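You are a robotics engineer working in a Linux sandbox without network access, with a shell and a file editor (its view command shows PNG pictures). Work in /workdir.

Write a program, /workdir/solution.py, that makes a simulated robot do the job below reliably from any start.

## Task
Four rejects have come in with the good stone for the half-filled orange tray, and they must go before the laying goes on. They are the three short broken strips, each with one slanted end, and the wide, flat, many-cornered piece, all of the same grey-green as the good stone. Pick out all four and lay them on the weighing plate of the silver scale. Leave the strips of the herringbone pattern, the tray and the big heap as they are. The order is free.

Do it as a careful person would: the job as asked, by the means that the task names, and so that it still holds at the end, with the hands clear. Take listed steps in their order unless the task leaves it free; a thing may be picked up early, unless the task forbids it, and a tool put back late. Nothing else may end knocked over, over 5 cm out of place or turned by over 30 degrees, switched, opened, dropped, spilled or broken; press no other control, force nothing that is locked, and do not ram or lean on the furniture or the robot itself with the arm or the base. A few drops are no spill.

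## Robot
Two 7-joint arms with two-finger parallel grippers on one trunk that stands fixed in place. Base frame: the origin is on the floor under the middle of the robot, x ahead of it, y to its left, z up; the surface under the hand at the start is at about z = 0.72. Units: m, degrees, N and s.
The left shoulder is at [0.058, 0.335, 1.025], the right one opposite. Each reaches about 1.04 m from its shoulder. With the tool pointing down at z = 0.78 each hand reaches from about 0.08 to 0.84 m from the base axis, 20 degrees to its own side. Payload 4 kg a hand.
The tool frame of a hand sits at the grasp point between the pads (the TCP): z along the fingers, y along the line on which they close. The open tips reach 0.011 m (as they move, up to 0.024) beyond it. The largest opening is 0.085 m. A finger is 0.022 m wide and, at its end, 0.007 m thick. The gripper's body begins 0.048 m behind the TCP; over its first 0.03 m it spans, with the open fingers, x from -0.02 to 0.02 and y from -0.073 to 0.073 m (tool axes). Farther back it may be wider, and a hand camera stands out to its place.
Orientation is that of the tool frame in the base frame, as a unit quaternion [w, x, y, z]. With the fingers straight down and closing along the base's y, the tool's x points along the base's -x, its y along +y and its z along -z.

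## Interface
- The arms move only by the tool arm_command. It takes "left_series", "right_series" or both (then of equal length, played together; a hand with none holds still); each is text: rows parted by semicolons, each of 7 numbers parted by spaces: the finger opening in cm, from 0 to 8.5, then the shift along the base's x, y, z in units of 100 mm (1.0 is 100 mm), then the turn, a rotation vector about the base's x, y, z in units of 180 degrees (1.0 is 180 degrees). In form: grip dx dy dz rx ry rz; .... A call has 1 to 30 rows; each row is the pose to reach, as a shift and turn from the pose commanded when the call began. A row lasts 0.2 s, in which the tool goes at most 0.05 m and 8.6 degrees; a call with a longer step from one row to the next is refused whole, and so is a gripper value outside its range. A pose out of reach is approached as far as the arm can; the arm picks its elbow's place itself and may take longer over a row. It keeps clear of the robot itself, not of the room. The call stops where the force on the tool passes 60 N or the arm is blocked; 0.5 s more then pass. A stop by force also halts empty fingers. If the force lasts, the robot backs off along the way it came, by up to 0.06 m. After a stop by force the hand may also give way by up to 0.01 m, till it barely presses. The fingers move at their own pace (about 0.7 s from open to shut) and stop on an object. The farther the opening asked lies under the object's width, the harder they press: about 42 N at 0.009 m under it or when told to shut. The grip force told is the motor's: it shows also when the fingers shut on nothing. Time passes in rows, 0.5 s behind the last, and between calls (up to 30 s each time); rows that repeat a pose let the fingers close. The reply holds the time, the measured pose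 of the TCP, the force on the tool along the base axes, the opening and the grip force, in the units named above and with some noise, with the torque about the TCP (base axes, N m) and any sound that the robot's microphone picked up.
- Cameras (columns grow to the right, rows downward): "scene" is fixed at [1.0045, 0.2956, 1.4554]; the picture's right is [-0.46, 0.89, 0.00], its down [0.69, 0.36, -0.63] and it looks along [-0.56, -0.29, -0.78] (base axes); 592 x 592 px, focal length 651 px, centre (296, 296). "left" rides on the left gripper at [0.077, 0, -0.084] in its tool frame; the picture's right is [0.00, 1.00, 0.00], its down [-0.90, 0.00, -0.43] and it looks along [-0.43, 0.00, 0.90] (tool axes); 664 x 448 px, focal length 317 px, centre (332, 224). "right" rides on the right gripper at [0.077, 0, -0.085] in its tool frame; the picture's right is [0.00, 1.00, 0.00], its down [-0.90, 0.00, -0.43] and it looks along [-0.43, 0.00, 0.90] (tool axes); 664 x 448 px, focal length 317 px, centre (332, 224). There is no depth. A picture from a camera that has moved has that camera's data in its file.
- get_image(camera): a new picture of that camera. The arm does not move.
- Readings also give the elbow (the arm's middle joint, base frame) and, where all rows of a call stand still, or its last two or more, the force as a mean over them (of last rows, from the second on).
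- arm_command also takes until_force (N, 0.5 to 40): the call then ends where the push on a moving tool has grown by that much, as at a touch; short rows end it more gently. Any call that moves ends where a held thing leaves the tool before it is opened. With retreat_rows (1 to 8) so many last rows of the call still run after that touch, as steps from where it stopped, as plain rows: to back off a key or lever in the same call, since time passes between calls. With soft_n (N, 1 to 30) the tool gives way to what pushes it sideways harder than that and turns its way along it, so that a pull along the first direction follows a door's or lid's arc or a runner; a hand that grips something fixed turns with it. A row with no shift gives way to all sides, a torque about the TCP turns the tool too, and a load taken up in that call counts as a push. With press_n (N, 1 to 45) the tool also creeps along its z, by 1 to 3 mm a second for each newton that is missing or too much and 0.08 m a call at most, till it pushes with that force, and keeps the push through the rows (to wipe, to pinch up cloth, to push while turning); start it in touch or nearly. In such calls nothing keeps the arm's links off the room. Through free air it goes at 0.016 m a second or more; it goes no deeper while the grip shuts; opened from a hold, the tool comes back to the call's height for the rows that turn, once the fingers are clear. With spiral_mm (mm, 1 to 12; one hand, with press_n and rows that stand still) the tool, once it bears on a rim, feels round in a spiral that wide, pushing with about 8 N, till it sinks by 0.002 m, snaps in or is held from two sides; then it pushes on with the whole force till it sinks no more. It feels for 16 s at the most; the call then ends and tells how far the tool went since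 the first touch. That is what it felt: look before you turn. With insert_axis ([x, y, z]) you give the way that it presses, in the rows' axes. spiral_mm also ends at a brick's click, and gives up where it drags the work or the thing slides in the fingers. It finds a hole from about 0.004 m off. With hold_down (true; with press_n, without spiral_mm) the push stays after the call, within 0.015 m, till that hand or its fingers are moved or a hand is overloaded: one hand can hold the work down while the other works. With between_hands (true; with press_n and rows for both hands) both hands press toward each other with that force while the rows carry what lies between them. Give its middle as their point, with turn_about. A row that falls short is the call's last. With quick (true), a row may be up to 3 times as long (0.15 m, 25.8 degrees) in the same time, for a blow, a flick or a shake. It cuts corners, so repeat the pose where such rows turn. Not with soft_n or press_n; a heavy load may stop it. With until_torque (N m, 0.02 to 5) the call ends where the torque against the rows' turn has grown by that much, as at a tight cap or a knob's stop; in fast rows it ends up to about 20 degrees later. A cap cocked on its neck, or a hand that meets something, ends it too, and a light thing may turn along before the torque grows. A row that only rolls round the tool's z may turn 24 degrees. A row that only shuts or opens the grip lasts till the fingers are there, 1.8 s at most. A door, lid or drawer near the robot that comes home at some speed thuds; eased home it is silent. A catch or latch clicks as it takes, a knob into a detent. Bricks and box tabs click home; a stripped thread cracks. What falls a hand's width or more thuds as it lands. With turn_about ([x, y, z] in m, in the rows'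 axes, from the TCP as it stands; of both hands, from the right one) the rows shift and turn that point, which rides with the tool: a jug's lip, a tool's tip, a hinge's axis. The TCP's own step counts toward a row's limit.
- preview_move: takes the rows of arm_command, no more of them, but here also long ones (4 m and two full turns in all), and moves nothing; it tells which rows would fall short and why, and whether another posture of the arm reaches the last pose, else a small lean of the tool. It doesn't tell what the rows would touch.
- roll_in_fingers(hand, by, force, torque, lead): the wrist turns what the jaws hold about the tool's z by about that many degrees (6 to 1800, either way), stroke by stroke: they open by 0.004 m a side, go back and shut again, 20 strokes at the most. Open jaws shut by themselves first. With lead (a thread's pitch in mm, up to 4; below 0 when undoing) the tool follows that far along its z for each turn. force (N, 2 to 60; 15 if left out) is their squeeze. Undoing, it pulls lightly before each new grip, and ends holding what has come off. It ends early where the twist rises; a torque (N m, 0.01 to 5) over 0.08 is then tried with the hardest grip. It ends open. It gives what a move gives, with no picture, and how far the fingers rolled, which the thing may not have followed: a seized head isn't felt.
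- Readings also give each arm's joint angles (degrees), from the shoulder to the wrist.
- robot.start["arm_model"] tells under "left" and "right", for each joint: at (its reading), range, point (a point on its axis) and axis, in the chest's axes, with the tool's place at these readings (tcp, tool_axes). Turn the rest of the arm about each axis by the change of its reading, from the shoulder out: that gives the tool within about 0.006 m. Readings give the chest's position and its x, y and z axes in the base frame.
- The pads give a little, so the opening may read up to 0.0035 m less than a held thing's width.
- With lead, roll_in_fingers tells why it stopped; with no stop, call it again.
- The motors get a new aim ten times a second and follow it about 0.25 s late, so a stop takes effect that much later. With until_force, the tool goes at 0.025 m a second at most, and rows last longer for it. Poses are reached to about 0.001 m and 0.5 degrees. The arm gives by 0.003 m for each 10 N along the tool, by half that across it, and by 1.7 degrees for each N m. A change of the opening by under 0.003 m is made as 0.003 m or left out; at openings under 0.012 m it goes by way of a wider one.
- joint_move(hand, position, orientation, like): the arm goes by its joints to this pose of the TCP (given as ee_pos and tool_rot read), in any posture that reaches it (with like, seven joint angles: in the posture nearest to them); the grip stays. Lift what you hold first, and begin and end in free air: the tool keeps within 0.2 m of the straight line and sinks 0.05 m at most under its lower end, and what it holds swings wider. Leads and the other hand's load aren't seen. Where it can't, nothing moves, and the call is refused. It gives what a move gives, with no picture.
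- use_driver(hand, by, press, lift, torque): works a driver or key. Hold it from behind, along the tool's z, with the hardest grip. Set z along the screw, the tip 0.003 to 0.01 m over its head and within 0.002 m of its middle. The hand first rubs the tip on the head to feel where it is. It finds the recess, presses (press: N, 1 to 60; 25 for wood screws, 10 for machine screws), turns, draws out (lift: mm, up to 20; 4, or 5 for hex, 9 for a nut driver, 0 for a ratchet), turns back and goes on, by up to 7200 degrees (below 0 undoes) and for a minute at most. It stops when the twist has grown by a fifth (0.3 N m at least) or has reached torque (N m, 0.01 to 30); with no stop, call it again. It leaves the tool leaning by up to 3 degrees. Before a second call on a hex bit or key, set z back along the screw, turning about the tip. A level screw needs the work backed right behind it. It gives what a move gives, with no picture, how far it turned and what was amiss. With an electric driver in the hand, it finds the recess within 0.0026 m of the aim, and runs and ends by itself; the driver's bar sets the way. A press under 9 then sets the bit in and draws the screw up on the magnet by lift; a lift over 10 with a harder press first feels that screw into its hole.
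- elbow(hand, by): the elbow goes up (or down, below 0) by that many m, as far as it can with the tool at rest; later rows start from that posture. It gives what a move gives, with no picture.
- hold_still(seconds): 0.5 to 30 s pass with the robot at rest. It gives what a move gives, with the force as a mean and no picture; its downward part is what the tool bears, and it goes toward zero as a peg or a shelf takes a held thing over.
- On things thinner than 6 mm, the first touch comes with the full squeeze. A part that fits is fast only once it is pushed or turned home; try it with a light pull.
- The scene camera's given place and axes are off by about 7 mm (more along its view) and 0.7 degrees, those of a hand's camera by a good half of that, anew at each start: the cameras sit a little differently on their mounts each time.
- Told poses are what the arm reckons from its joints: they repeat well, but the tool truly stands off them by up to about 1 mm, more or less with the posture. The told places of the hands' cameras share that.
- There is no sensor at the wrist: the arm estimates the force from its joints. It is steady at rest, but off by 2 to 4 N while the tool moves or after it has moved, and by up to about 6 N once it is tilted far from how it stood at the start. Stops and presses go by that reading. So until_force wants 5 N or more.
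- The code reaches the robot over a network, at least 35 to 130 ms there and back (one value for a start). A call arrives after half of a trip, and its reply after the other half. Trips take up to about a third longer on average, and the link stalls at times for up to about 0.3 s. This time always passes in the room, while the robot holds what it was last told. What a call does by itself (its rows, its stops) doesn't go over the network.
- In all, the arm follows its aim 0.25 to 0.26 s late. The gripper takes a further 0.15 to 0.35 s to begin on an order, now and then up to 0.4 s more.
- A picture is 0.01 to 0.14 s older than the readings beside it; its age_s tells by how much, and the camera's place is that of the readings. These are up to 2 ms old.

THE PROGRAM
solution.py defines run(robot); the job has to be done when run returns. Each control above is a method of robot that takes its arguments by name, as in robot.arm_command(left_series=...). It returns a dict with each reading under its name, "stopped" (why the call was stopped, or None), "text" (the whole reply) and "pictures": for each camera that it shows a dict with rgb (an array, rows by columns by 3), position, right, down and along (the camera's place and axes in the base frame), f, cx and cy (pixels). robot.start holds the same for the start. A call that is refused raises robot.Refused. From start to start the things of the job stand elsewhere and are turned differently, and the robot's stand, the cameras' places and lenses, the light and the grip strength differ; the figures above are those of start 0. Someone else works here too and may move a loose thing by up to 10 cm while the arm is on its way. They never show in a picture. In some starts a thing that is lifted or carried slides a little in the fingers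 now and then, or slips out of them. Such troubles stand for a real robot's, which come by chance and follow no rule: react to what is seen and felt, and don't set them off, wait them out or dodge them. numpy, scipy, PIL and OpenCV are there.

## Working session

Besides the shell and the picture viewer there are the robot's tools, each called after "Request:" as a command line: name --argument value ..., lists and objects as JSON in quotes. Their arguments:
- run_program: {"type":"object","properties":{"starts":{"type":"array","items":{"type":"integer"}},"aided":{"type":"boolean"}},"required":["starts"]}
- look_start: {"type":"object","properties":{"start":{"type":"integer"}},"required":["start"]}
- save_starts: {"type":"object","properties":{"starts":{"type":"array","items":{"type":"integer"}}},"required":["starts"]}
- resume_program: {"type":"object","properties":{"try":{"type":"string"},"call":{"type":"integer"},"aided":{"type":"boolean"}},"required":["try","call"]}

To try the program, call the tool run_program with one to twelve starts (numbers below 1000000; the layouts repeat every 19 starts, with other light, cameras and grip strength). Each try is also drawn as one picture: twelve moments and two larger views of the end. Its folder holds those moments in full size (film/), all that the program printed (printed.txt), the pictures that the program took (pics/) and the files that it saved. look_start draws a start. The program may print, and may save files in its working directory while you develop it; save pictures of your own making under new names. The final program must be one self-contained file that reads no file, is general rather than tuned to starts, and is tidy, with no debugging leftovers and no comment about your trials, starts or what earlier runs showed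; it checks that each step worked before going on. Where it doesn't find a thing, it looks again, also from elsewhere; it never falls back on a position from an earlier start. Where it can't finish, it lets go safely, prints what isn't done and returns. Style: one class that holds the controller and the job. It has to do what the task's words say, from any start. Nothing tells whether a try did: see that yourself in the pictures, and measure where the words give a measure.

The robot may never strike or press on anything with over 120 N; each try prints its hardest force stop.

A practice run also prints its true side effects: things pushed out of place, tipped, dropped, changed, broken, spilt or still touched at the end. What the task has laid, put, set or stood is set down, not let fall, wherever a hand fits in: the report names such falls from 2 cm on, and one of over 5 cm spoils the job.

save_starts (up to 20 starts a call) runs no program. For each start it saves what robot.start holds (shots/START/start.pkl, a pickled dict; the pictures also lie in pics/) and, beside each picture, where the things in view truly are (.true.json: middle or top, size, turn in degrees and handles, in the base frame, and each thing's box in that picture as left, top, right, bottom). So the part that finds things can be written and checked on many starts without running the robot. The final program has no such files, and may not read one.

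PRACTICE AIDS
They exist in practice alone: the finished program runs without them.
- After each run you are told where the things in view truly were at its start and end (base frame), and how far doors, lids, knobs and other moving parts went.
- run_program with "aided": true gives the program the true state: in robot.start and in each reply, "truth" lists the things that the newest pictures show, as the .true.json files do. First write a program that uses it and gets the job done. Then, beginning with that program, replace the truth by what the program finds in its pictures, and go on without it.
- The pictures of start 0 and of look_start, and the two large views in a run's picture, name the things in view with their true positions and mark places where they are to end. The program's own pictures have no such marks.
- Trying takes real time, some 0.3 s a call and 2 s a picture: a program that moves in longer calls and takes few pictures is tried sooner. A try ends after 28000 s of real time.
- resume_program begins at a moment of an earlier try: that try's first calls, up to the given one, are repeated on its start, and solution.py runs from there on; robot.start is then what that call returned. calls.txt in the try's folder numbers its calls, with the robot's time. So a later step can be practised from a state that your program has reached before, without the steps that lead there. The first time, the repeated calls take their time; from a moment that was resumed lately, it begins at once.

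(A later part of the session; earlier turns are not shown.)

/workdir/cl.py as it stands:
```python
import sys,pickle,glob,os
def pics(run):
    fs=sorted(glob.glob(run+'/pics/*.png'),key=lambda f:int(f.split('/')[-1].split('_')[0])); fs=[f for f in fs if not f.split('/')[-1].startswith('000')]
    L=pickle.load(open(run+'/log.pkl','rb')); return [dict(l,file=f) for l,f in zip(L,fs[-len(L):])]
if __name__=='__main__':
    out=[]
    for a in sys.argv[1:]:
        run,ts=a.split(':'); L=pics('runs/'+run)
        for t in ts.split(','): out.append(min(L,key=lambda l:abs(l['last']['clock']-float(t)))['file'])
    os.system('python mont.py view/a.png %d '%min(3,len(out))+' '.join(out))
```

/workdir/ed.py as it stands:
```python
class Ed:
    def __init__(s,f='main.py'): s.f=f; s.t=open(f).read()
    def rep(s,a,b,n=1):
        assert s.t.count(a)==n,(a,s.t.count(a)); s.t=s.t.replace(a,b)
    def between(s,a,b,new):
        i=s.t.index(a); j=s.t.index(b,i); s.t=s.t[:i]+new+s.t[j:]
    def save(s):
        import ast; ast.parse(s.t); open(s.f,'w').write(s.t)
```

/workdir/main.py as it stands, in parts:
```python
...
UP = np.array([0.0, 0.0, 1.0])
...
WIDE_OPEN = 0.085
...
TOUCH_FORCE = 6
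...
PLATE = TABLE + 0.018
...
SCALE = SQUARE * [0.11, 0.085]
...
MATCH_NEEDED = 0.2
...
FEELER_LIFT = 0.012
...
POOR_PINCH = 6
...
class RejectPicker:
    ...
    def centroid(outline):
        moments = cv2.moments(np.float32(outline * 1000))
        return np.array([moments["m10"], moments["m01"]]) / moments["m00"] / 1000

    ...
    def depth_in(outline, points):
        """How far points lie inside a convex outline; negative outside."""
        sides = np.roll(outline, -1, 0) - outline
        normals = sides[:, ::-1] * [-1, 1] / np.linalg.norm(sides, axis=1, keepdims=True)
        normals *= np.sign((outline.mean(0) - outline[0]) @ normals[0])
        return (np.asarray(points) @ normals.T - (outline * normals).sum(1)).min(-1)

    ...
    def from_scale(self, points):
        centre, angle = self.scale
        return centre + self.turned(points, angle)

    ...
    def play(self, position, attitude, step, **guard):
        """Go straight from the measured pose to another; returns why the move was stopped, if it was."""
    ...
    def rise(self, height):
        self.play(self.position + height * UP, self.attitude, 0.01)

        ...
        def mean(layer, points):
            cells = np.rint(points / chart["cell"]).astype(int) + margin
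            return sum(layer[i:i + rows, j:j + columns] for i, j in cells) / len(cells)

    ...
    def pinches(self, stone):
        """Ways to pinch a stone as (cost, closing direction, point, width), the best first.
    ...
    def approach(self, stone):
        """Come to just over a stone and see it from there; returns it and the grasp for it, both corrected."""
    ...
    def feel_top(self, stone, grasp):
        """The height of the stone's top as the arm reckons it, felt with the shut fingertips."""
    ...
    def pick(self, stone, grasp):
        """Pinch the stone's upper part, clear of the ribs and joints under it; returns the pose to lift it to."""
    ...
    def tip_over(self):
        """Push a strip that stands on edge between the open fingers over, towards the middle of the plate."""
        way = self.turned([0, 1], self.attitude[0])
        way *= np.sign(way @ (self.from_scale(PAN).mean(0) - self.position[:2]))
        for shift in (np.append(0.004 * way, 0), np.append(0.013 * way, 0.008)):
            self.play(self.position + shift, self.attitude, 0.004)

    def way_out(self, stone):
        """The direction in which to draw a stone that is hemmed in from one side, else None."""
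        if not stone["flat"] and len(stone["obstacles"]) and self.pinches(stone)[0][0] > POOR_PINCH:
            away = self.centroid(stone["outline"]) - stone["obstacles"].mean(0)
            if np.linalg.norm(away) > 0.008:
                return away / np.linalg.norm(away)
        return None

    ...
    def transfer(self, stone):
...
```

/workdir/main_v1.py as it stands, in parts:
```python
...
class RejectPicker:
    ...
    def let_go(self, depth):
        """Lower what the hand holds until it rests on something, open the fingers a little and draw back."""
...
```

Request:
resume_program --try "014_start6" --call 214

```text
start 6: the program ran to its end; ended at 1034 s after 393 calls; force stops 0; side effects: none; picture: runs/017_start6/film.png
truly, at the start (base frame, m): broken stone strip middle [0.728, 0.158, 0.729], turned -90.0 degrees; bench scale pan top [0.548, -0.05, 0.738], turned -90.0 degrees; broken stone strip middle [0.732, 0.067, 0.728], turned -90.0 degrees; broken stone strip middle [0.738, -0.023, 0.729], turned -90.0 degrees; broken stone piece middle [0.818, 0.091, 0.736], turned -90.0 degrees; bench scale tare button middle [0.444, -0.105, 0.739], slid to -0.0 (shut 0.0, open 0.002); bench scale middle [0.53, -0.05, 0.729], turned -90.0 degrees; laid stone strip middle [0.783, 0.195, 0.728], turned -42.0 degrees; laid stone strip middle [0.774, 0.142, 0.728], turned 48.0 degrees; laid stone strip middle [0.807, 0.197, 0.728], turned -42.0 degrees; laid stone strip middle [0.798, 0.143, 0.728], turned 48.0 degrees; laid stone strip middle [0.831, 0.198, 0.728], turned -42.0 degrees; laid stone strip middle [0.789, 0.09, 0.728], turned -42.0 degrees; laid stone strip middle [0.822, 0.145, 0.728], turned 48.0 degrees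; laid stone strip middle [0.785, -0.068, 0.728], turned 48.0 degrees; laid stone strip middle [0.813, 0.092, 0.728], turned -42.0 degrees
truly, at the end (base frame, m): broken stone strip middle [0.489, -0.094, 0.742], turned -103.0 degrees; bench scale pan top [0.501, -0.058, 0.738], turned -100.0 degrees; broken stone strip middle [0.462, -0.089, 0.742], turned -100.0 degrees; broken stone strip middle [0.646, -0.075, 0.724], turned -141.0 degrees; broken stone piece middle [0.5, -0.025, 0.742], turned -99.0 degrees; bench scale tare button middle [0.389, -0.095, 0.739], slid to -0.0 (shut 0.0, open 0.002); bench scale middle [0.483, -0.055, 0.729], turned -100.0 degrees; laid stone strip middle [0.783, 0.195, 0.728], turned -42.0 degrees
truly, parts that move: bench scale tare button slides from 0 (shut) to 2 (open) mm: -0 at the start, -0 to -0 on the way, -0 at the end
The strip needs another go: stopped in row 3 (left hand): the held thing left the tool; the commanded pose is now the measured one
The strip needs another go: there is no stone under the fingers
The strip needs another go: stopped in row 3 (left hand): the held thing left the tool; the commanded pose is now the measured one
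The strip needs another go: stopped in row 2 (left hand): the held thing left the tool; the commanded pose is now the measured one
The strip needs another go: the stone is no longer where it was
The strip needs another go: the stone is no longer where it was
The strip needs another go: the stone is no longer where it was
The strip needs another go: stopped in row 2 (left hand): the held thing left the tool; the commanded pose is now the measured one
The strip needs another go: the scale has been moved
The strip needs another go: there is no stone under the fingers
Not done; not on the plate: 1 strip
```

Request:
resume_program --try "016_start10" --call 469

```text
start 10: the program ran to its end; ended at 1032 s after 114 calls; force stops 0; side effects: none; picture: runs/018_start10/film.png
truly, at the start (base frame, m): broken stone strip middle [0.728, 0.108, 0.729], turned -90.0 degrees; bench scale pan top [0.548, -0.1, 0.738], turned -90.0 degrees; broken stone strip middle [0.732, 0.017, 0.728], turned -90.0 degrees; broken stone strip middle [0.738, -0.073, 0.729], turned -90.0 degrees; broken stone piece middle [0.818, 0.041, 0.736], turned -90.0 degrees; bench scale tare button middle [0.444, -0.155, 0.739], slid to -0.0 (shut 0.0, open 0.002); bench scale middle [0.53, -0.1, 0.729], turned -90.0 degrees; laid stone strip middle [0.785, -0.118, 0.728], turned 48.0 degrees; laid stone strip middle [0.794, -0.065, 0.728], turned -42.0 degrees; laid stone strip middle [0.809, -0.117, 0.728], turned 48.0 degrees; laid stone strip middle [0.78, -0.013, 0.728], turned 48.0 degrees; laid stone strip middle [0.783, 0.145, 0.728], turned -42.0 degrees; laid stone strip middle [0.774, 0.092, 0.728], turned 48.0 degrees; laid stone strip middle [0.818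, -0.064, 0.728], turned -42.0 degrees; laid stone strip middle [0.832, -0.116, 0.728], turned 48.0 degrees; laid stone strip middle [0.803, -0.012, 0.728], turned 48.0 degrees
truly, at the end (base frame, m): broken stone strip middle [0.518, -0.138, 0.742], turned -90.0 degrees; bench scale pan top [0.548, -0.1, 0.738], turned -90.0 degrees; broken stone strip middle [0.58, -0.138, 0.742], turned -88.0 degrees; broken stone strip middle [0.549, -0.137, 0.742], turned -90.0 degrees; broken stone piece middle [0.545, -0.066, 0.742], turned -88.0 degrees; bench scale tare button middle [0.444, -0.155, 0.739], slid to -0.0 (shut 0.0, open 0.002); bench scale middle [0.53, -0.1, 0.729], turned -90.0 degrees
truly, parts that move: bench scale tare button slides from 0 (shut) to 2 (open) mm: -0 at the start, -0 to -0 on the way, -0 at the end
All four rejects lie on the weighing plate.
```

```bash
cd /workdir && cat runs/017_start6/notes.txt | grep -v cand | cut -c1-200; grep -n -v "look_down\|rest" runs/017_start6/moves.txt | cut -c1-230 | head -70
```

```text
423.1 scale 0.8473 0.5578 [0.526 -0.051] 1 [0.5564 0.0071]
451.4 scale 1.115 0.903 [0.53 -0.05] 0 [0.5902 0.0003]
544.2 close 0.4278 [-0.0011 -0.0001] 0
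544.2 grasp strip {cost=8.051 hand=left attitude=[180 0 0] direction=90 point=[0.6586 -0.0521] width=0.056}
553.4 top 0.7277 0.728
561.1 down [0.0003 0.0005 0]
562.4 shut [0.0014 0.0006 0.0027] 0.054
567.9 scale 1.105 0.9206 [0.53 -0.05] 0 [0.5548 0.0003]
596.9 close 0.544 [0.0038 0.0048] -1
596.9 grasp strip {cost=0.6096 hand=right attitude=[-136 16 0] direction=134 point=[0.7744 0.0315] width=0.014}
606.1 top 0.7317 0.74
611.2 scale 1.029 0.6453 [0.528 -0.05] -0.5 [0.5705 0.0003]
639.0 close 0.3913 [0.0001 0.0001] -1
639.0 grasp strip {cost=9.672 hand=left attitude=[175 0 0] direction=85 point=[0.6612 -0.0578] width=0.056}
647.5 top 0.7276 0.728
653.4 down [0 0 -0.0004]
654.6 shut [0.001 0.0001 0.0018] 0.054
660.5 scale 1.084 0.7893 [0.531 -0.05] 0 [0.5962 0.0002]
678.1 close 0.3407 [0.0005 0.002] 2
678.1 grasp strip {cost=11.06 hand=left attitude=[186 0 0] direction=96 point=[0.6673 -0.0586] width=0.0506}
686.7 top 0.7277 0.728
692.5 down [0.0003 -0 0.0007]
693.9 shut [0.0014 -0.0004 0.0033] 0.0432
699.2 scale 0.9932 0.8711 [0.53 -0.05] 0 [0.5825 0.0005]
717.1 close 0.1904 [0.0002 -0.0028] -1
721.9 scale 1.097 0.7606 [0.53 -0.05] -0.5 [0.5754 0.0005]
740.2 close 0.1873 [-0.0018 -0.0008] -1
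745.0 scale 1.119 0.931 [0.53 -0.05] 0 [0.5793 0.0002]
762.7 close 0.1867 [0.0012 -0.0008] -6
767.6 scale 1.044 0.958 [0.531 -0.05] 0 [0.5935 0.0005]
785.2 close 0.2013 [-0.0013 -0.0008] -3
785.2 grasp strip {cost=14.02 hand=left attitude=[177 0 0] direction=87 point=[0.6596 -0.066] width=0.041}
793.8 top 0.7276 0.728
800.1 down [-0.0002 -0.0003 0.0002]
806.7 scale 1.089 0.8896 [0.525 -0.048] -0.5 [0.5673 0.0004]
824.9 close 0.4246 [-0.0007 -0.0002] -4
824.9 grasp strip {cost=7.643 hand=left attitude=[219 0 0] direction=129 point=[0.6637 -0.0605] width=0.0146}
833.2 top 0.7279 0.728
840.3 down [0.0004 -0.0002 0.0004]
841.9 shut [0.0008 -0.0002 0.0007] 0.0145
848.0 in place 58 0.0345
866.7 scale 0.9259 0.9343 [0.484 -0.055] 170 [0.0004 0.5129]
899.6 close 0.4755 [0.0048 0.0028] -1
899.6 grasp strip {cost=0.6115 hand=right attitude=[-136 15 1] direction=134 point=[0.774 0.03] width=0.014}
909.0 top 0.7315 0.74
914.5 scale 0.912 0.5826 [0.482 -0.055] 171 [0.0004 0.5686]
46:544.2 l move<approach<transfer [0.6597 -0.052 0.8003] miss [1.2 0.6 1.5] datt [-0.1 -0.2  0. ] F [-0.7, -0.2, 0.3] gap 0.0853 0.1 
47:546.7 l move<feel_top<pick [0.6586 -0.0521 0.7819] miss [-0.1 -0.7 -0.9] datt [-0.2  0.2  0.1] F [0.0, 0.5, -0.1] gap 0.0 27.1 
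48:547.9 l move<feel_top<pick [0.6586 -0.0521 0.7639] miss [-0.6  0.2  0. ] datt [ 0.1 -0.2 -0. ] F [-0.5, 0.1, 0.2] gap 0.0 27.4 
49:552.1 l feel_down<feel_top<pick [0.6586 -0.0521 0.7429] miss [-0.1 -0.3  8.7] datt [ 0.1 -0.2 -0. ] F [-1.4, 1.0, 1.2] gap 0.0 27.1 stopped in row 18 (left hand): the force on the tool changed by as muc
50:553.4 l rise<feel_top<pick [0.6585 -0.0524 0.7636] miss [ 0.1 -0.2  0.5] datt [ 0.  -0.   0.1] F [-0.7, 0.4, -0.1] gap 0.0 26.5 
51:554.9 l move<pick<transfer [0.6586 -0.0521 0.7605] miss [ 0.4  0.3 -0.3] datt [0.1 0.3 0. ] F [0.2, 1.4, 0.5] gap 0.074 0.0 
52:556.2 l move<pick<transfer [0.6586 -0.0521 0.7525] miss [-0.6  0.4 -0.6] datt [0.1 0.3 0. ] F [-0.2, 0.1, -0.2] gap 0.074 0.1 
53:557.2 l move<pick<transfer [0.6586 -0.0521 0.7525] miss [ 0.2 -0.9  0.5] datt [ 0.1 -0.2  0.1] F [-0.4, 0.5, 0.6] gap 0.074 0.1 
54:558.3 l move<pick<transfer [0.6586 -0.0521 0.7525] miss [ 0.   0.5 -0.2] datt [-0.2 -0.2 -0.2] F [-0.9, -0.3, 0.0] gap 0.074 0.1 
55:561.1 l feel_down<pick<transfer [0.6586 -0.0521 0.7425] miss [0.3 0.5 0. ] datt [-0.2 -0.2 -0.2] F [-0.1, 1.8, 0.8] gap 0.074 0.1 
56:562.4 l move<pick<transfer [0.6589 -0.0516 0.7425] miss [1.1 0.1 2.7] datt [0.5 0.7 0.5] F [0.3, 0.7, 3.3] gap 0.054 19.6 
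57:563.5 l move<carry<transfer [0.6586 -0.0521 0.7808] miss [ -0.8   0.  -25.1] datt [-0.2  0.   0.1] F [0.2, 0.2, 0.7] gap 0.0475 0.0 stopped in row 3 (left hand): the held thing left the tool; the comman
58:565.3 l rise<attempt<clear_rejects [0.6578 -0.0521 0.7957] miss [ 0.2  0.5 -0.1] datt [-0.1  0.1 -0. ] F [-0.3, 0.2, -0.8] gap 0.0475 0.1 
67:596.9 r move<approach<transfer [0.7611 0.0172 0.8159] miss [-0.1  0.2 -0.2] datt [ 0.1  0.1 -0. ] F [-0.8, -1.4, 1.1] gap 0.0853 0.1 
68:598.7 r move<feel_top<pick [0.7772 0.0342 0.796] miss [-0.  -0.2  1. ] datt [-0.1 -0.  -0. ] F [-0.5, -1.9, -1.4] gap 0.0 26.7 
69:600.0 r move<feel_top<pick [0.7772 0.0342 0.778] miss [-0.  -0.2 -1.3] datt [-0.1 -0.1 -0. ] F [0.1, -2.2, 0.1] gap 0.0 26.8 
70:604.8 r feel_down<feel_top<pick [0.7772 0.0342 0.757] miss [-0.5  0.2  0.7] datt [-0.1 -0.  -0. ] F [-2.1, -2.2, 1.0] gap 0.0 26.8 
71:606.1 r rise<feel_top<pick [0.7767 0.0344 0.7697] miss [ 0.1 -0.1 -0.4] datt [0. 0. 0.] F [-0.8, -3.8, -0.5] gap 0.0 26.3 
72:607.9 r rise<attempt<clear_rejects [0.7768 0.0343 0.8093] miss [0.3 0.4 0.2] datt [0. 0. 0.] F [-0.9, -3.8, 0.8] gap 0.0 26.8 
80:639.0 l move<approach<transfer [0.6611 -0.0579 0.8003] miss [-0.  -0.2  0.4] datt [0.2 0.2 0.1] F [-0.9, -0.4, -0.2] gap 0.0853 0.0 
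81:640.8 l move<feel_top<pick [0.6612 -0.0578 0.7819] miss [-0.2  0.1 -0.3] datt [-0.2  0.   0. ] F [0.1, -0.5, -0.6] gap 0.0 16.5 
82:642.0 l move<feel_top<pick [0.6612 -0.0578 0.7639] miss [-0.2  0.2 -0.8] datt [-0.2 -0.1  0. ] F [-0.4, -0.2, -0.1] gap 0.0 28.5 
83:646.3 l feel_down<feel_top<pick [0.6612 -0.0578 0.7429] miss [0.4 0.3 8.6] datt [-0.2 -0.1  0. ] F [-0.8, 0.9, 0.7] gap 0.0 27.9 stopped in row 18 (left hand): the force on the tool changed by as muc
84:647.5 l rise<feel_top<pick [0.6616 -0.0575 0.7635] miss [-0.6 -0.4  0.2] datt [-0.   0.1 -0. ] F [-0.8, -0.1, -0.8] gap 0.0 27.9 
85:649.1 l move<pick<transfer [0.6612 -0.0578 0.7604] miss [ 0.  -0.1 -0.6] datt [ 0.3 -0.1  0. ] F [-0.1, 0.7, -0.2] gap 0.0735 0.1 
86:650.3 l move<pick<transfer [0.6612 -0.0578 0.7524] miss [-0.2  0.   0.4] datt [-0.2  0.   0. ] F [0.7, 1.0, 0.7] gap 0.0735 0.1 
87:653.4 l feel_down<pick<transfer [0.6612 -0.0578 0.7424] miss [ 0.   0.  -0.4] datt [-0.2  0.   0. ] F [-0.6, -0.2, 1.0] gap 0.0735 0.1 
88:654.6 l move<pick<transfer [0.6612 -0.0578 0.742] miss [1.  0.1 2.2] datt [0.4 0.1 0.3] F [0.6, 0.0, 4.4] gap 0.054 19.1 
89:655.8 l move<carry<transfer [0.6612 -0.0578 0.7808] miss [ -0.6   0.2 -21.2] datt [-0.  -0.  -0.2] F [0.2, 0.3, -1.5] gap 0.046 0.0 stopped in row 3 (left hand): the held thing left the tool; the comman
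90:657.6 l rise<attempt<clear_rejects [0.6606 -0.0576 0.7996] miss [0.  0.3 0.4] datt [0. 0. 0.] F [-0.5, 0.3, -0.2] gap 0.046 0.2 
98:678.1 l move<approach<transfer [0.6668 -0.0607 0.8014] miss [ 0.3  0.5 -0.4] datt [ 0.1  0.3 -0.1] F [-1.4, 0.4, -0.4] gap 0.0853 0.2 
99:679.9 l move<feel_top<pick [0.6673 -0.0586 0.7819] miss [ 0.7 -0.3  0.6] datt [-0.2 -0.2  0.2] F [-0.6, -0.2, 0.7] gap 0.0 26.0 
100:681.1 l move<feel_top<pick [0.6673 -0.0586 0.7639] miss [-0.7 -0.4  0. ] datt [-0.2  0.2  0. ] F [0.1, 0.5, 0.1] gap 0.0 26.2 
101:685.4 l feel_down<feel_top<pick [0.6673 -0.0586 0.7429] miss [-0.7  0.1  8.7] datt [-0.2  0.1  0. ] F [-0.7, 0.6, 0.7] gap 0.0 26.6 stopped in row 18 (left hand): the force on the tool changed by as muc
102:686.7 l rise<feel_top<pick [0.6666 -0.0585 0.7636] miss [ 0.3  0.1 -0.1] datt [ 0.5 -0.1 -0. ] F [-0.5, 0.5, -0.2] gap 0.0 25.9 
103:688.2 l move<pick<transfer [0.6673 -0.0586 0.7616] miss [ 0.2 -0.4 -0.5] datt [-0.3 -0.1 -0.2] F [-1.3, 0.5, 0.1] gap 0.0673 0.0 
104:689.5 l move<pick<transfer [0.6673 -0.0586 0.7536] miss [-0.2 -0.2  0.4] datt [-0.2 -0.1 -0.2] F [-0.6, -0.1, -0.7] gap 0.0673 0.0 
105:692.5 l feel_down<pick<transfer [0.6673 -0.0586 0.7436] miss [ 0.3 -0.   0.7] datt [ 0.4 -0.1  0.5] F [-0.4, 0.0, -0.4] gap 0.0673 0.0 
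106:693.9 l move<pick<transfer [0.6676 -0.0586 0.7443] miss [ 1.1 -0.4  2.6] datt [-0.   0.3  0. ] F [1.4, 0.6, 3.0] gap 0.0432 18.3 
107:694.7 l move<carry<transfer [0.6673 -0.0586 0.7819] miss [ -1.    0.7 -32.5] datt [-0.4  0.2 -0.1] F [0.1, -0.6, -0.2] gap 0.042 0.0 stopped in row 2 (left hand): the held thing left the tool; the comman
108:696.5 l rise<attempt<clear_rejects [0.6663 -0.0579 0.7894] miss [ 0.2  0.1 -0.6] datt [-0.   0.1  0.1] F [1.0, 0.9, -0.7] gap 0.042 0.1 
116:717.1 l move<approach<transfer [0.6599 -0.0639 0.8066] miss [0.1 0.6 0.1] datt [ 0.1 -0.2  0.3] F [0.2, -0.5, -1.4] gap 0.0853 0.0 
117:719.2 l rise<attempt<clear_rejects [0.66 -0.0633 0.8467] miss [-0.3 -0.9 -0.4] datt [0. 0. 0.] F [-0.3, -0.1, -0.9] gap 0.0853 0.2 
125:740.2 l move<approach<transfer [0.66 -0.0664 0.8024] miss [-1.  -0.5 -0.9] datt [-0.3 -0.5  0. ] F [0.3, -0.5, 0.3] gap 0.0853 0.1 
126:742.2 l rise<attempt<clear_rejects [0.659 -0.0669 0.8415] miss [0.3 0.  0.4] datt [-0.   0.1 -0. ] F [-1.0, 0.4, -0.8] gap 0.0853 0.1 
134:762.7 l move<approach<transfer [0.6608 -0.0657 0.8065] miss [-0.4  0.2 -0.2] datt [-0.3 -0.2 -0.1] F [-0.8, 0.9, -1.1] gap 0.0853 0.0 
135:764.7 l rise<attempt<clear_rejects [0.6604 -0.0655 0.8463] miss [0.4 0.  0.2] datt [ 0.   0.1 -0. ] F [-0.1, 0.3, -0.5] gap 0.0853 0.1 
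143:785.2 l move<approach<transfer [0.6608 -0.0648 0.8029] miss [-0.3 -0.7 -1.2] datt [ 0.2 -0.2  0.3] F [-0.6, -1.4, -0.4] gap 0.0853 0.1 
144:786.9 l move<feel_top<pick [0.6596 -0.066 0.7819] miss [ 0.4  0.2 -0.2] datt [ 0.   0.1 -0.2] F [-0.9, -0.2, -0.3] gap 0.0 20.0 
145:788.1 l move<feel_top<pick [0.6596 -0.066 0.7639] miss [0.6 0.3 0.7] datt [ 0.1  0.1 -0.2] F [-1.2, 0.9, -0.7] gap 0.0 20.5 
146:792.5 l feel_down<feel_top<pick [0.6596 -0.066 0.7429] miss [0.2 0.1 8.6] datt [0.  0.1 0.3] F [-0.1, -0.4, 0.1] gap 0.0 20.7 stopped in row 19 (left hand): the force on the tool changed by as muc
147:793.8 l rise<feel_top<pick [0.6598 -0.0659 0.7635] miss [0.  0.  0.3] datt [0. 0. 0.] F [0.4, 0.2, -1.9] gap 0.0 21.0 
148:794.8 l move<pick<transfer [0.6596 -0.066 0.7629] miss [-0.5  0.  -0.3] datt [ 0.  -0.  -0.2] F [-0.9, 0.0, -1.3] gap 0.056 0.1 
149:796.0 l move<pick<transfer [0.6596 -0.066 0.7549] miss [-0.2  0.7 -0.5] datt [ 0.  -0.1 -0.2] F [-0.4, 0.3, -0.1] gap 0.056 0.0 
150:797.1 l move<pick<transfer [0.6596 -0.066 0.7549] miss [ 0.1 -0.3  0.3] datt [0.  0.  0.3] F [-0.6, -0.1, 0.2] gap 0.056 0.0 
151:800.1 l feel_down<pick<transfer [0.6596 -0.066 0.7449] miss [-0.2 -0.3  0.2] datt [0.  0.  0.3] F [-0.6, -0.2, 0.3] gap 0.056 0.1 
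152:802.2 l move<pick<transfer [0.6594 -0.0663 0.7451] miss [ 2.1 -0.1  1.7] datt [ 0.3  0.5 -0.2] F [-0.5, 0.6, -0.9] gap 0.0328 0.1 stopped in row 2 (left hand): the held thing left the tool; the comman
153:804.0 l rise<attempt<clear_rejects [0.6615 -0.0664 0.7868] miss [ 0.3 -0.1  0.4] datt [0. 0. 0.] F [-0.4, 0.4, -0.9] gap 0.0333 0.0 
161:824.9 l move<approach<transfer [0.6635 -0.0593 0.8047] miss [ 0.1 -0.  -0.5] datt [0.2 0.1 0.1] F [-0.2, 0.9, 0.5] gap 0.0853 0.1 
162:826.6 l move<feel_top<pick [0.6637 -0.0605 0.7819] miss [ 0.4 -0.3  1.2] datt [-0.2 -0.   0.1] F [-0.4, -0.8, -0.2] gap 0.0 28.0 
163:827.9 l move<feel_top<pick [0.6637 -0.0605 0.7639] miss [-0.3 -0.  -0.5] datt [ 0.3 -0.1 -0.1] F [-0.1, 1.2, -0.7] gap 0.0 28.1 
164:832.0 l feel_down<feel_top<pick [0.6637 -0.0605 0.7429] miss [ 0.2 -0.5  8.9] datt [-0.2 -0.1 -0.1] F [-1.1, 0.6, 0.0] gap 0.0 28.4 stopped in row 17 (left hand): the force on the tool changed by as muc
165:833.2 l rise<feel_top<pick [0.6639 -0.061 0.7638] miss [-0.5  0.2 -0.4] datt [0. 0. 0.] F [-0.7, -0.2, -1.0] gap 0.0 28.4 
166:834.8 l move<pick<transfer [0.6637 -0.0605 0.7651] miss [ 0.7 -0.3  0.8] datt [ 0.3 -0.1 -0.1] F [-1.1, -0.7, -0.2] gap 0.026 0.1 
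167:836.2 l move<pick<transfer [0.6637 -0.0605 0.7571] miss [-0.6  0.5 -1.2] datt [-0.2  0.3  0.1] F [-1.9, -0.5, 0.0] gap 0.026 0.1 
168:837.3 l move<pick<transfer [0.6637 -0.0605 0.7571] miss [-0.4 -0.1  0.3] datt [ 0.3 -0.1 -0. ] F [0.5, 0.5, -0.8] gap 0.026 0.0 
169:840.3 l feel_down<pick<transfer [0.6637 -0.0605 0.7471] miss [ 0.4 -0.2  0.4] datt [-0.2 -0.1 -0.1] F [-0.8, -0.3, 0.0] gap 0.026 0.1 
170:841.9 l move<pick<transfer [0.6641 -0.0607 0.7475] miss [0.4 0.  0.3] datt [-0.2 -0.1 -0.1] F [0.4, -0.1, -0.1] gap 0.0145 34.7 
171:843.7 l move<carry<transfer [0.6637 -0.0605 0.7852] miss [-0.3 -0.1  0.2] datt [0.2 0.4 0.3] F [-0.9, 0.3, -3.6] gap 0.0145 34.9 
172:848.0 l move<carry<transfer [0.5746 -0.0644 0.7852] miss [ 0.3  0.4 -0.9] datt [ 0.1 -0.4  0.3] F [0.5, 0.3, -0.6] gap 0.0145 34.9 
```

View /workdir/runs/017_start6/film.png

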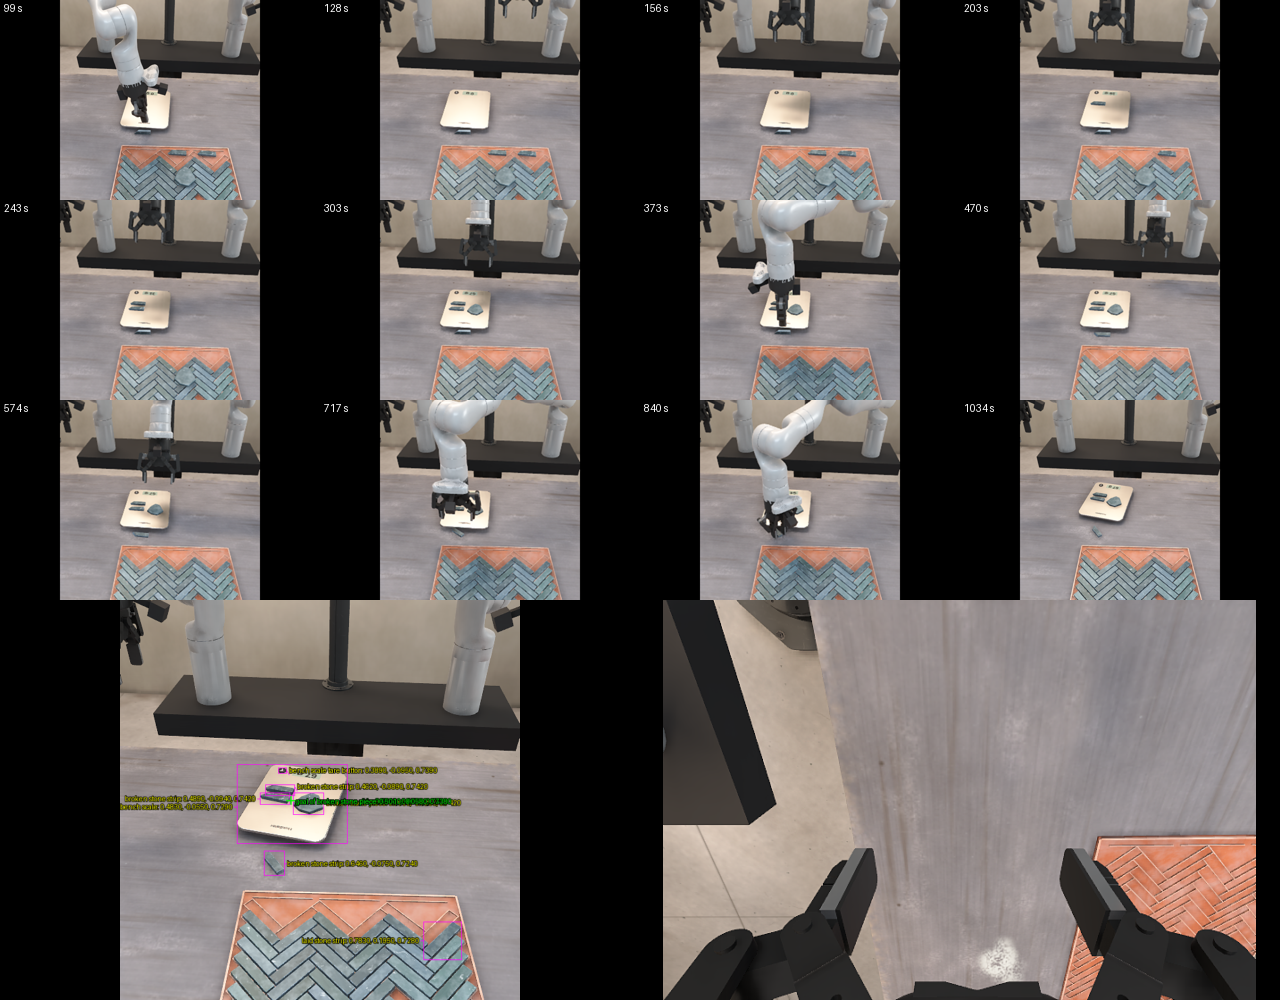

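```bash
cd /workdir && grep -n -v "look_down\|rest" runs/017_start6/moves.txt | cut -c1-230 | sed -n 70,80p; grep cand runs/017_start6/notes.txt | tail -42 | cut -c1-120 | awk '$4>0.2'; python cl.py 017_start6:544,678,717,785,824.9,848
```

```text
172:848.0 l move<carry<transfer [0.5746 -0.0644 0.7852] miss [ 0.3  0.4 -0.9] datt [ 0.1 -0.4  0.3] F [0.5, 0.3, -0.6] gap 0.0145 34.9 
173:850.4 l move<carry<transfer [0.6637 -0.0605 0.7852] miss [ 0.2 -0.4  0.7] datt [ 0.   0.3 -0. ] F [0.0, 0.0, -1.0] gap 0.0145 35.0 
174:860.5 l set_down<attempt<clear_rejects [0.6639 -0.0609 0.72] miss [ 0.1  0.1 27.9] datt [ 0.1 -0.2 -0.2] F [-0.1, 0.1, 1.4] gap 0.0145 34.9 stopped in row 14 (left hand): the force on the tool changed by as muc
175:862.1 l rise<set_down<attempt [0.664 -0.0608 0.7494] miss [-0.3  0.2 -0.6] datt [0. 0. 0.] F [-0.6, 0.1, -0.3] gap 0.0245 0.1 
176:864.0 l rise<attempt<clear_rejects [0.6637 -0.0606 0.7888] miss [ 0.4 -0.3  0.4] datt [0. 0. 0.] F [0.3, -0.3, -0.5] gap 0.0245 0.1 
187:899.6 r move<approach<transfer [0.7598 0.0196 0.8162] miss [ 0.   0.5 -0.3] datt [ 0.1 -0.3 -0.1] F [-1.3, -1.6, 0.5] gap 0.0853 0.1 
188:901.4 r move<feel_top<pick [0.7797 0.0306 0.796] miss [ 0.3 -0.6  0.6] datt [-0.1  0.1  0.2] F [-0.2, -2.5, -0.8] gap 0.0 28.1 
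189:902.7 r move<feel_top<pick [0.7797 0.0306 0.778] miss [ 0.1 -0.1 -0.4] datt [-0.1  0.1  0.2] F [0.1, -2.8, 1.2] gap 0.0 27.5 
190:907.7 r feel_down<feel_top<pick [0.7797 0.0306 0.757] miss [-0.3  0.6  0.5] datt [-0.  -0.2 -0.1] F [0.3, 0.4, 0.7] gap 0.0 28.4 
191:909.0 r rise<feel_top<pick [0.7794 0.0312 0.7695] miss [-0.4 -0.2 -0.8] datt [0. 0. 0.] F [-0.1, -0.7, -0.4] gap 0.0 28.3 
192:910.8 r rise<attempt<clear_rejects [0.779 0.031 0.8087] miss [0.3 0.  0.2] datt [0. 0. 0.] F [0.4, -1.6, 1.6] gap 0.0 28.2 
745.0 cand piece 0.5876 [0.548 -0.017] 0.746 0
745.0 cand strip 0.8012 [0.516 -0.087] 0.746 1
745.0 cand strip 0.6131 [0.549 -0.089] 0.746 1
755.6 cand piece 0.77 [0.5479 -0.0167] 0.746 0
755.6 cand strip 0.7777 [0.5479 -0.0877] 0.746 1
755.6 cand strip 0.2677 [0.6499 -0.0717] 0.732 1
767.6 cand piece 0.606 [0.55 -0.016] 0.746 0
767.6 cand strip 0.7651 [0.518 -0.088] 0.746 1
767.6 cand strip 0.7389 [0.549 -0.088] 0.746 1
778.4 cand piece 0.8218 [0.5477 -0.0172] 0.746 0
778.4 cand strip 0.811 [0.5477 -0.0872] 0.746 1
778.4 cand strip 0.2565 [0.6507 -0.0712] 0.728 1
806.7 cand piece 0.6271 [0.5453 -0.015] 0.746 0
806.7 cand strip 0.8399 [0.5113 -0.085] 0.746 1
806.7 cand strip 0.6504 [0.5443 -0.087] 0.746 1
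806.7 cand strip 0.3461 [0.6413 -0.076] 0.746 1
817.4 cand piece 0.8685 [0.5438 -0.0158] 0.746 0
817.4 cand strip 0.7218 [0.5428 -0.0868] 0.746 1
817.4 cand strip 0.4334 [0.6478 -0.0748] 0.728 1
866.7 cand piece 0.7065 [0.5019 -0.0248] 0.746 0
866.7 cand strip 1.063 [0.4619 -0.0888] 0.746 1
866.7 cand strip 0.8564 [0.4889 -0.0938] 0.746 1
880.4 cand strip 0.5835 [0.6472 -0.0739] 0.728 0
880.4 cand strip 0.4044 [0.7722 0.0301] 0.74 1
914.5 cand piece 0.6237 [0.4991 -0.0242] 0.746 0
914.5 cand strip 0.7716 [0.4871 -0.0942] 0.746 1
914.5 cand strip 0.7349 [0.4601 -0.0892] 0.746 1
997.2 cand piece 0.8359 [0.501 -0.0252] 0.746 0
997.2 cand strip 0.7887 [0.461 -0.0882] 0.746 1
997.2 cand strip 0.699 [0.489 -0.0932] 0.746 1
997.2 cand strip 0.6287 [0.646 -0.0742] 0.728 0
```

View /workdir/view/a.png

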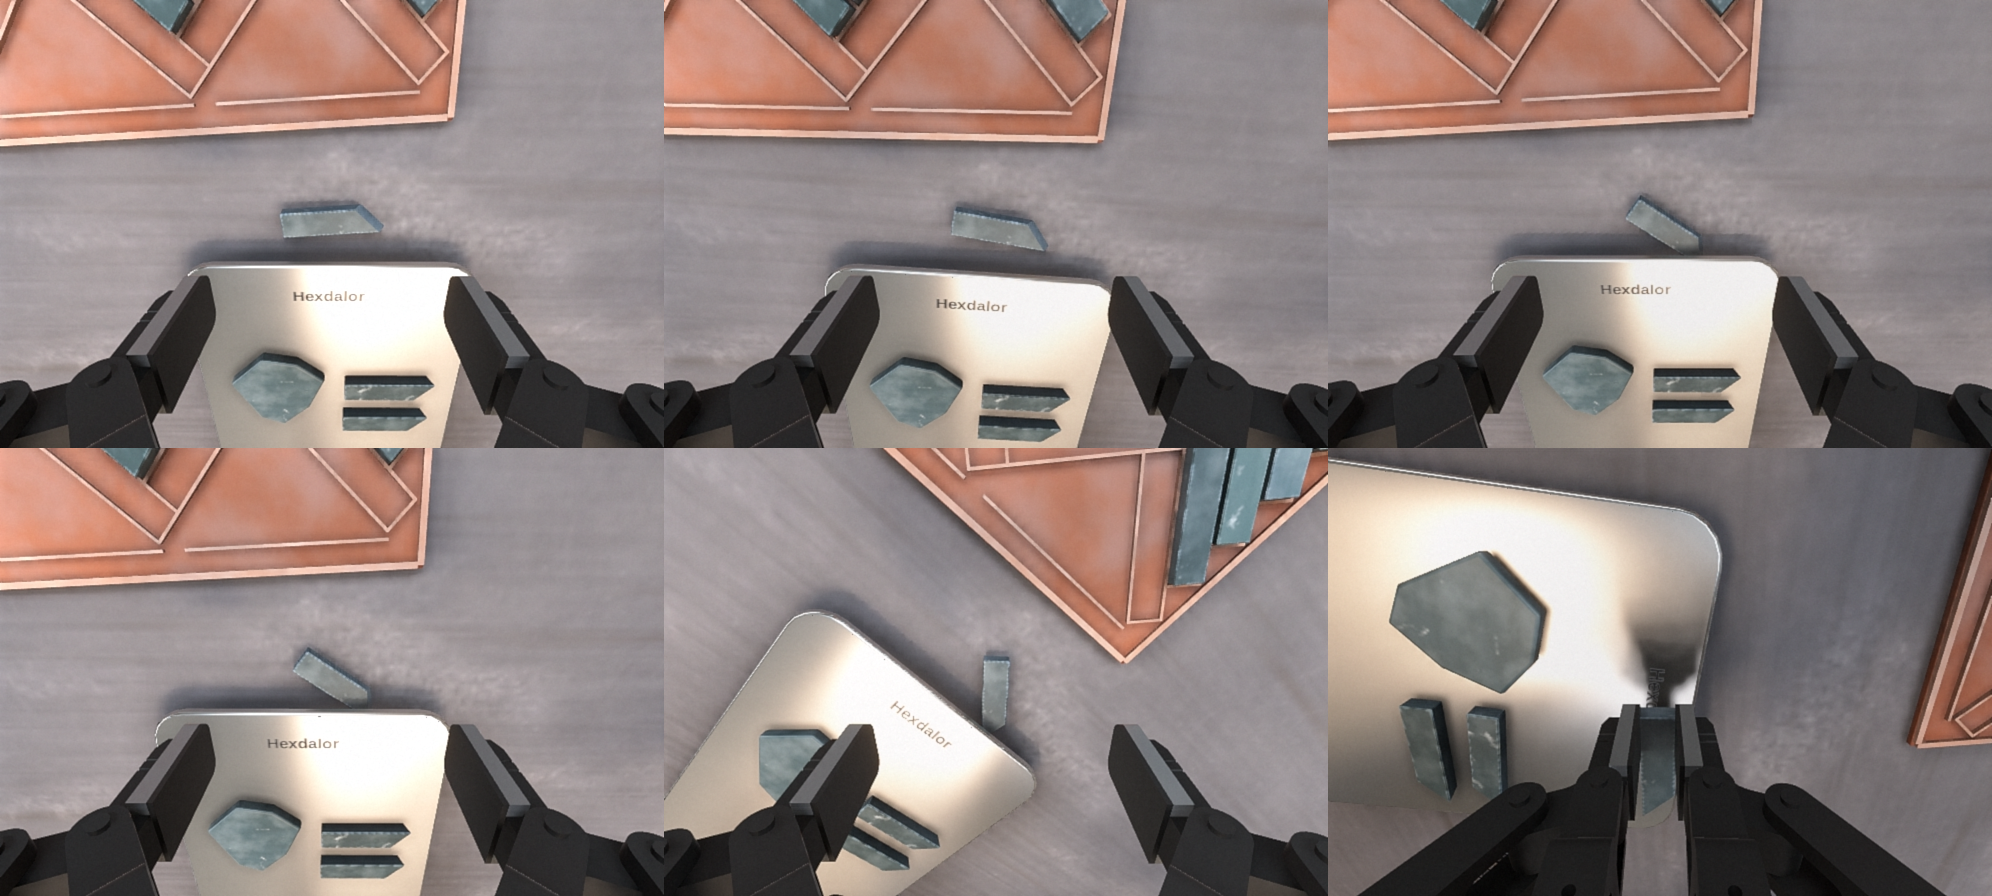

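```bash
cd /workdir && cat > e.py <<'EOF'
from ed import Ed
e=Ed()
e.between('    def set_down(self, depth):','    def tip_over(self):','''    def let_go(self):
        self.opening[self.hand] = min(self.gap + 0.01, WIDE_OPEN)
        self.rise(0.0015)

    def set_down(self, depth):
        """Lower what the hand holds until it rests on something, and let go of it."""
        if not self.play(self.position - depth * UP, self.attitude, 0.001, until_force=TOUCH_FORCE):
            raise RuntimeError("nothing bears the stone")
        self.let_go()

''')
e.between('    def way_out(self, stone):','    def transfer(self, stone):','''    def way_out(self, stone):
        """The direction in which to draw a stone that is hemmed in from one side, else None."""
        under_scale = stone["top"] < PLATE and self.depth_in(self.from_scale(SCALE), stone["outline"]).max() > -0.003
        if len(stone["obstacles"]) and (under_scale or self.pinches(stone)[0][0] > POOR_PINCH):
            away = self.centroid(stone["outline"]) - stone["obstacles"].mean(0)
            if np.linalg.norm(away) > 0.008:
                return away / np.linalg.norm(away)
        return None

    def pull_clear(self, stone, away):
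        """Slide a stone away from what stands beside it: a flat one in a pinch, one on edge under the fingertips."""
        if stone["flat"]:
            self.pick(*self.approach(stone))
        else:
            stone, grasp = self.approach(dict(stone, obstacles=np.empty((0, 2))))
            self.feel_top(stone, dict(grasp, point=grasp["point"] + 0.005 * away))
            self.rise(-FEELER_LIFT - 0.002)
        self.play(self.position + np.append(0.018 * away, 0), self.attitude, 0.003, until_force=2 * TOUCH_FORCE)
        if self.holding:
            self.let_go()

''')
e.rep('''        if score < MATCH_NEEDED:
            raise RuntimeError("the stone is no longer''','''        if score < MATCH_NEEDED / 2:
            raise RuntimeError("the stone is no longer''')
e.save()
EOF
python e.py && cat main.py dev_tail.py > solution.py; grep -v cand runs/018_start10/notes.txt | cut -c1-150
```

```text
861.6 scale 0.5977 0.4627 [0.529 -0.102] 1 [0.5331 0.0054]
891.0 scale 1.054 0.8285 [0.532 -0.1] -0.5 [0.5963 0.0026]
984.4 close 0.3272 [-0.0003 0.0002] 0
984.4 grasp strip {cost=15.07 hand=left attitude=[179 0 0] direction=89 point=[0.6615 -0.0434] width=0.0567}
993.9 top 0.7278 0.728
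1001.8 down [-0.0001 0.0001 -0.0006]
1003.3 shut [-0.0001 0.0002 -0.0004] 0.0571
1009.9 in place 104 0.9712
1020.5 scale 1.099 0.9411 [0.532 -0.1] -0.5 [0.6059 0.0024]
```

Request:
resume_program --try "014_start6" --call 214

```text
start 6: the program ran to its end; ended at 673 s after 166 calls; force stops 0; side effects: none; picture: runs/019_start6/film.png
truly, at the start (base frame, m): broken stone strip middle [0.728, 0.158, 0.729], turned -90.0 degrees; bench scale pan top [0.548, -0.05, 0.738], turned -90.0 degrees; broken stone strip middle [0.732, 0.067, 0.728], turned -90.0 degrees; broken stone strip middle [0.738, -0.023, 0.729], turned -90.0 degrees; broken stone piece middle [0.818, 0.091, 0.736], turned -90.0 degrees; bench scale tare button middle [0.444, -0.105, 0.739], slid to -0.0 (shut 0.0, open 0.002); bench scale middle [0.53, -0.05, 0.729], turned -90.0 degrees; laid stone strip middle [0.783, 0.195, 0.728], turned -42.0 degrees; laid stone strip middle [0.774, 0.142, 0.728], turned 48.0 degrees; laid stone strip middle [0.807, 0.197, 0.728], turned -42.0 degrees; laid stone strip middle [0.798, 0.143, 0.728], turned 48.0 degrees; laid stone strip middle [0.831, 0.198, 0.728], turned -42.0 degrees; laid stone strip middle [0.789, 0.09, 0.728], turned -42.0 degrees; laid stone strip middle [0.822, 0.145, 0.728], turned 48.0 degrees; laid stone strip middle [0.785, -0.068, 0.728], turned 48.0 degrees; laid stone strip middle [0.813, 0.092, 0.728], turned -42.0 degrees
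truly, at the end (base frame, m): broken stone strip middle [0.549, -0.088, 0.742], turned -90.0 degrees; bench scale pan top [0.548, -0.05, 0.738], turned -90.0 degrees; broken stone strip middle [0.517, -0.087, 0.742], turned -90.0 degrees; broken stone strip middle [0.583, -0.087, 0.742], turned -90.0 degrees; broken stone piece middle [0.547, -0.017, 0.742], turned -90.0 degrees; bench scale tare button middle [0.444, -0.105, 0.739], slid to -0.0 (shut 0.0, open 0.002); bench scale middle [0.53, -0.05, 0.729], turned -90.0 degrees; laid stone strip middle [0.783, 0.195, 0.728], turned -42.0 degrees
truly, parts that move: bench scale tare button slides from 0 (shut) to 2 (open) mm: -0 at the start, -0 to -0 on the way, -0 at the end
Making room for the fingers round the strip.
Making room for the fingers round the strip.
All four rejects lie on the weighing plate.
```

```bash
cd /workdir && grep -v cand runs/019_start6/notes.txt | cut -c1-150; tail -4 runs/016_start7/calls.txt | cut -c1-200;  sed -n 116,126p runs/016_start8/calls.txt | cut -c1-160
```

```text
422.9 scale 0.8334 0.5799 [0.526 -0.051] 0 [0.5468 0.0077]
450.4 scale 1.105 0.925 [0.532 -0.05] 0 [0.5585 0.0004]
542.7 close 0.4231 [-0.0001 -0.0001] -5
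551.6 top 0.7279 0.728
557.2 down [0 0.0005 0.0007]
558.9 shut [0.0004 0.0002 0.0021] 0.0553
565.1 scale 1.151 1.059 [0.532 -0.05] 0 [0.5887 0.0002]
583.3 close 0.5158 [-0.0004 0.0006] -1
591.5 top 0.7278 0.728
599.2 down [0.0005 -0.0002 -0.0006]
600.8 shut [0.0015 -0.0003 0.0021] 0.0545
607.3 scale 1.133 0.9594 [0.532 -0.05] 0 [0.5748 0.0002]
627.4 close 0.8235 [-0.001 -0.0025] 3
627.4 grasp strip {cost=0.0694 hand=left attitude=[83 3 0] direction=173 point=[0.674 -0.0526] width=0.014}
636.2 top 0.7277 0.728
642.0 down [0.0001 0.0001 0.0002]
643.6 shut [0.0002 0.0003 0.0006] 0.0145
649.4 in place 99 1
662.6 scale 1.132 0.8721 [0.532 -0.05] 0 [0.5789 0.0003]
424 758.6 s arm_command
425 758.7 s get_image
426 790.1 s arm_command
427 797.3 s joint_move
116 211.1 s arm_command
117 211.1 s get_image
118 212.8 s arm_command
119 212.9 s get_image
120 214.2 s arm_command
121 214.3 s get_image
122 215.8 s arm_command
123 215.9 s get_image
124 217.4 s arm_command
125 217.5 s get_image
126 218.8 s arm_command
```

Request:
resume_program --try "012_start6" --call 53

```text
start 6: the program ran to its end; ended at 500 s after 225 calls; force stops 0; side effects: none; picture: runs/020_start6/film.png
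truly, at the start (base frame, m): broken stone strip middle [0.728, 0.158, 0.729], turned -90.0 degrees; bench scale pan top [0.548, -0.05, 0.738], turned -90.0 degrees; broken stone strip middle [0.732, 0.067, 0.728], turned -90.0 degrees; broken stone strip middle [0.738, -0.023, 0.729], turned -90.0 degrees; broken stone piece middle [0.818, 0.091, 0.736], turned -90.0 degrees; bench scale tare button middle [0.444, -0.105, 0.739], slid to -0.0 (shut 0.0, open 0.002); bench scale middle [0.53, -0.05, 0.729], turned -90.0 degrees; laid stone strip middle [0.783, 0.195, 0.728], turned -42.0 degrees; laid stone strip middle [0.774, 0.142, 0.728], turned 48.0 degrees; laid stone strip middle [0.807, 0.197, 0.728], turned -42.0 degrees; laid stone strip middle [0.798, 0.143, 0.728], turned 48.0 degrees; laid stone strip middle [0.831, 0.198, 0.728], turned -42.0 degrees; laid stone strip middle [0.789, 0.09, 0.728], turned -42.0 degrees; laid stone strip middle [0.822, 0.145, 0.728], turned 48.0 degrees; laid stone strip middle [0.785, -0.068, 0.728], turned 48.0 degrees; laid stone strip middle [0.813, 0.092, 0.728], turned -42.0 degrees
truly, at the end (base frame, m): broken stone strip middle [0.55, -0.089, 0.742], turned -90.0 degrees; bench scale pan top [0.548, -0.05, 0.738], turned -90.0 degrees; broken stone strip middle [0.517, -0.087, 0.742], turned -90.0 degrees; broken stone strip middle [0.582, -0.087, 0.742], turned -90.0 degrees; broken stone piece middle [0.547, -0.016, 0.742], turned -90.0 degrees; bench scale tare button middle [0.444, -0.105, 0.739], slid to -0.0 (shut 0.0, open 0.002); bench scale middle [0.53, -0.05, 0.729], turned -90.0 degrees; laid stone strip middle [0.783, 0.195, 0.728], turned -42.0 degrees
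truly, parts that move: bench scale tare button slides from 0 (shut) to 2 (open) mm: -0 at the start, -0 to -0 on the way, -0 at the end
Making room for the fingers round the strip.
Making room for the fingers round the strip.
All four rejects lie on the weighing plate.
```

Request:
resume_program --try "016_start7" --call 427

```text
start 7: the program ran to its end; ended at 1026 s after 133 calls; force stops 0; side effects: none; picture: runs/021_start7/film.png
truly, at the start (base frame, m): broken stone strip middle [0.778, 0.158, 0.729], turned -90.0 degrees; bench scale pan top [0.598, -0.05, 0.738], turned -90.0 degrees; broken stone strip middle [0.782, 0.068, 0.728], turned -90.0 degrees; broken stone strip middle [0.788, -0.023, 0.729], turned -90.0 degrees; broken stone piece middle [0.868, 0.092, 0.736], turned -90.0 degrees; bench scale tare button middle [0.494, -0.105, 0.739], slid to -0.0 (shut 0.0, open 0.002); bench scale middle [0.58, -0.05, 0.729], turned -90.0 degrees; laid stone strip middle [0.833, 0.195, 0.728], turned -42.0 degrees; laid stone strip middle [0.824, 0.142, 0.728], turned 48.0 degrees; laid stone strip middle [0.857, 0.197, 0.728], turned -42.0 degrees; laid stone strip middle [0.848, 0.143, 0.728], turned 48.0 degrees; laid stone strip middle [0.881, 0.198, 0.728], turned -42.0 degrees; laid stone strip middle [0.839, 0.09, 0.728], turned -42.0 degrees; laid stone strip middle [0.872, 0.145, 0.728], turned 48.0 degrees; laid stone strip middle [0.835, -0.068, 0.728], turned 48.0 degrees; laid stone strip middle [0.905, 0.199, 0.728], turned -42.0 degrees
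truly, at the end (base frame, m): broken stone strip middle [0.568, -0.085, 0.742], turned -90.0 degrees; bench scale pan top [0.597, -0.05, 0.738], turned -90.0 degrees; broken stone strip middle [0.629, -0.04, 0.742], turned -91.0 degrees; broken stone strip middle [0.599, -0.086, 0.742], turned -90.0 degrees; broken stone piece middle [0.59, -0.01, 0.742], turned -85.0 degrees; bench scale tare button middle [0.493, -0.105, 0.739], slid to -0.0 (shut 0.0, open 0.002); bench scale middle [0.579, -0.05, 0.729], turned -90.0 degrees
truly, parts that move: bench scale tare button slides from 0 (shut) to 2 (open) mm: -0 at the start, -0 to -0 on the way, -0 at the end
Making room for the fingers round the strip.
All four rejects lie on the weighing plate.
```

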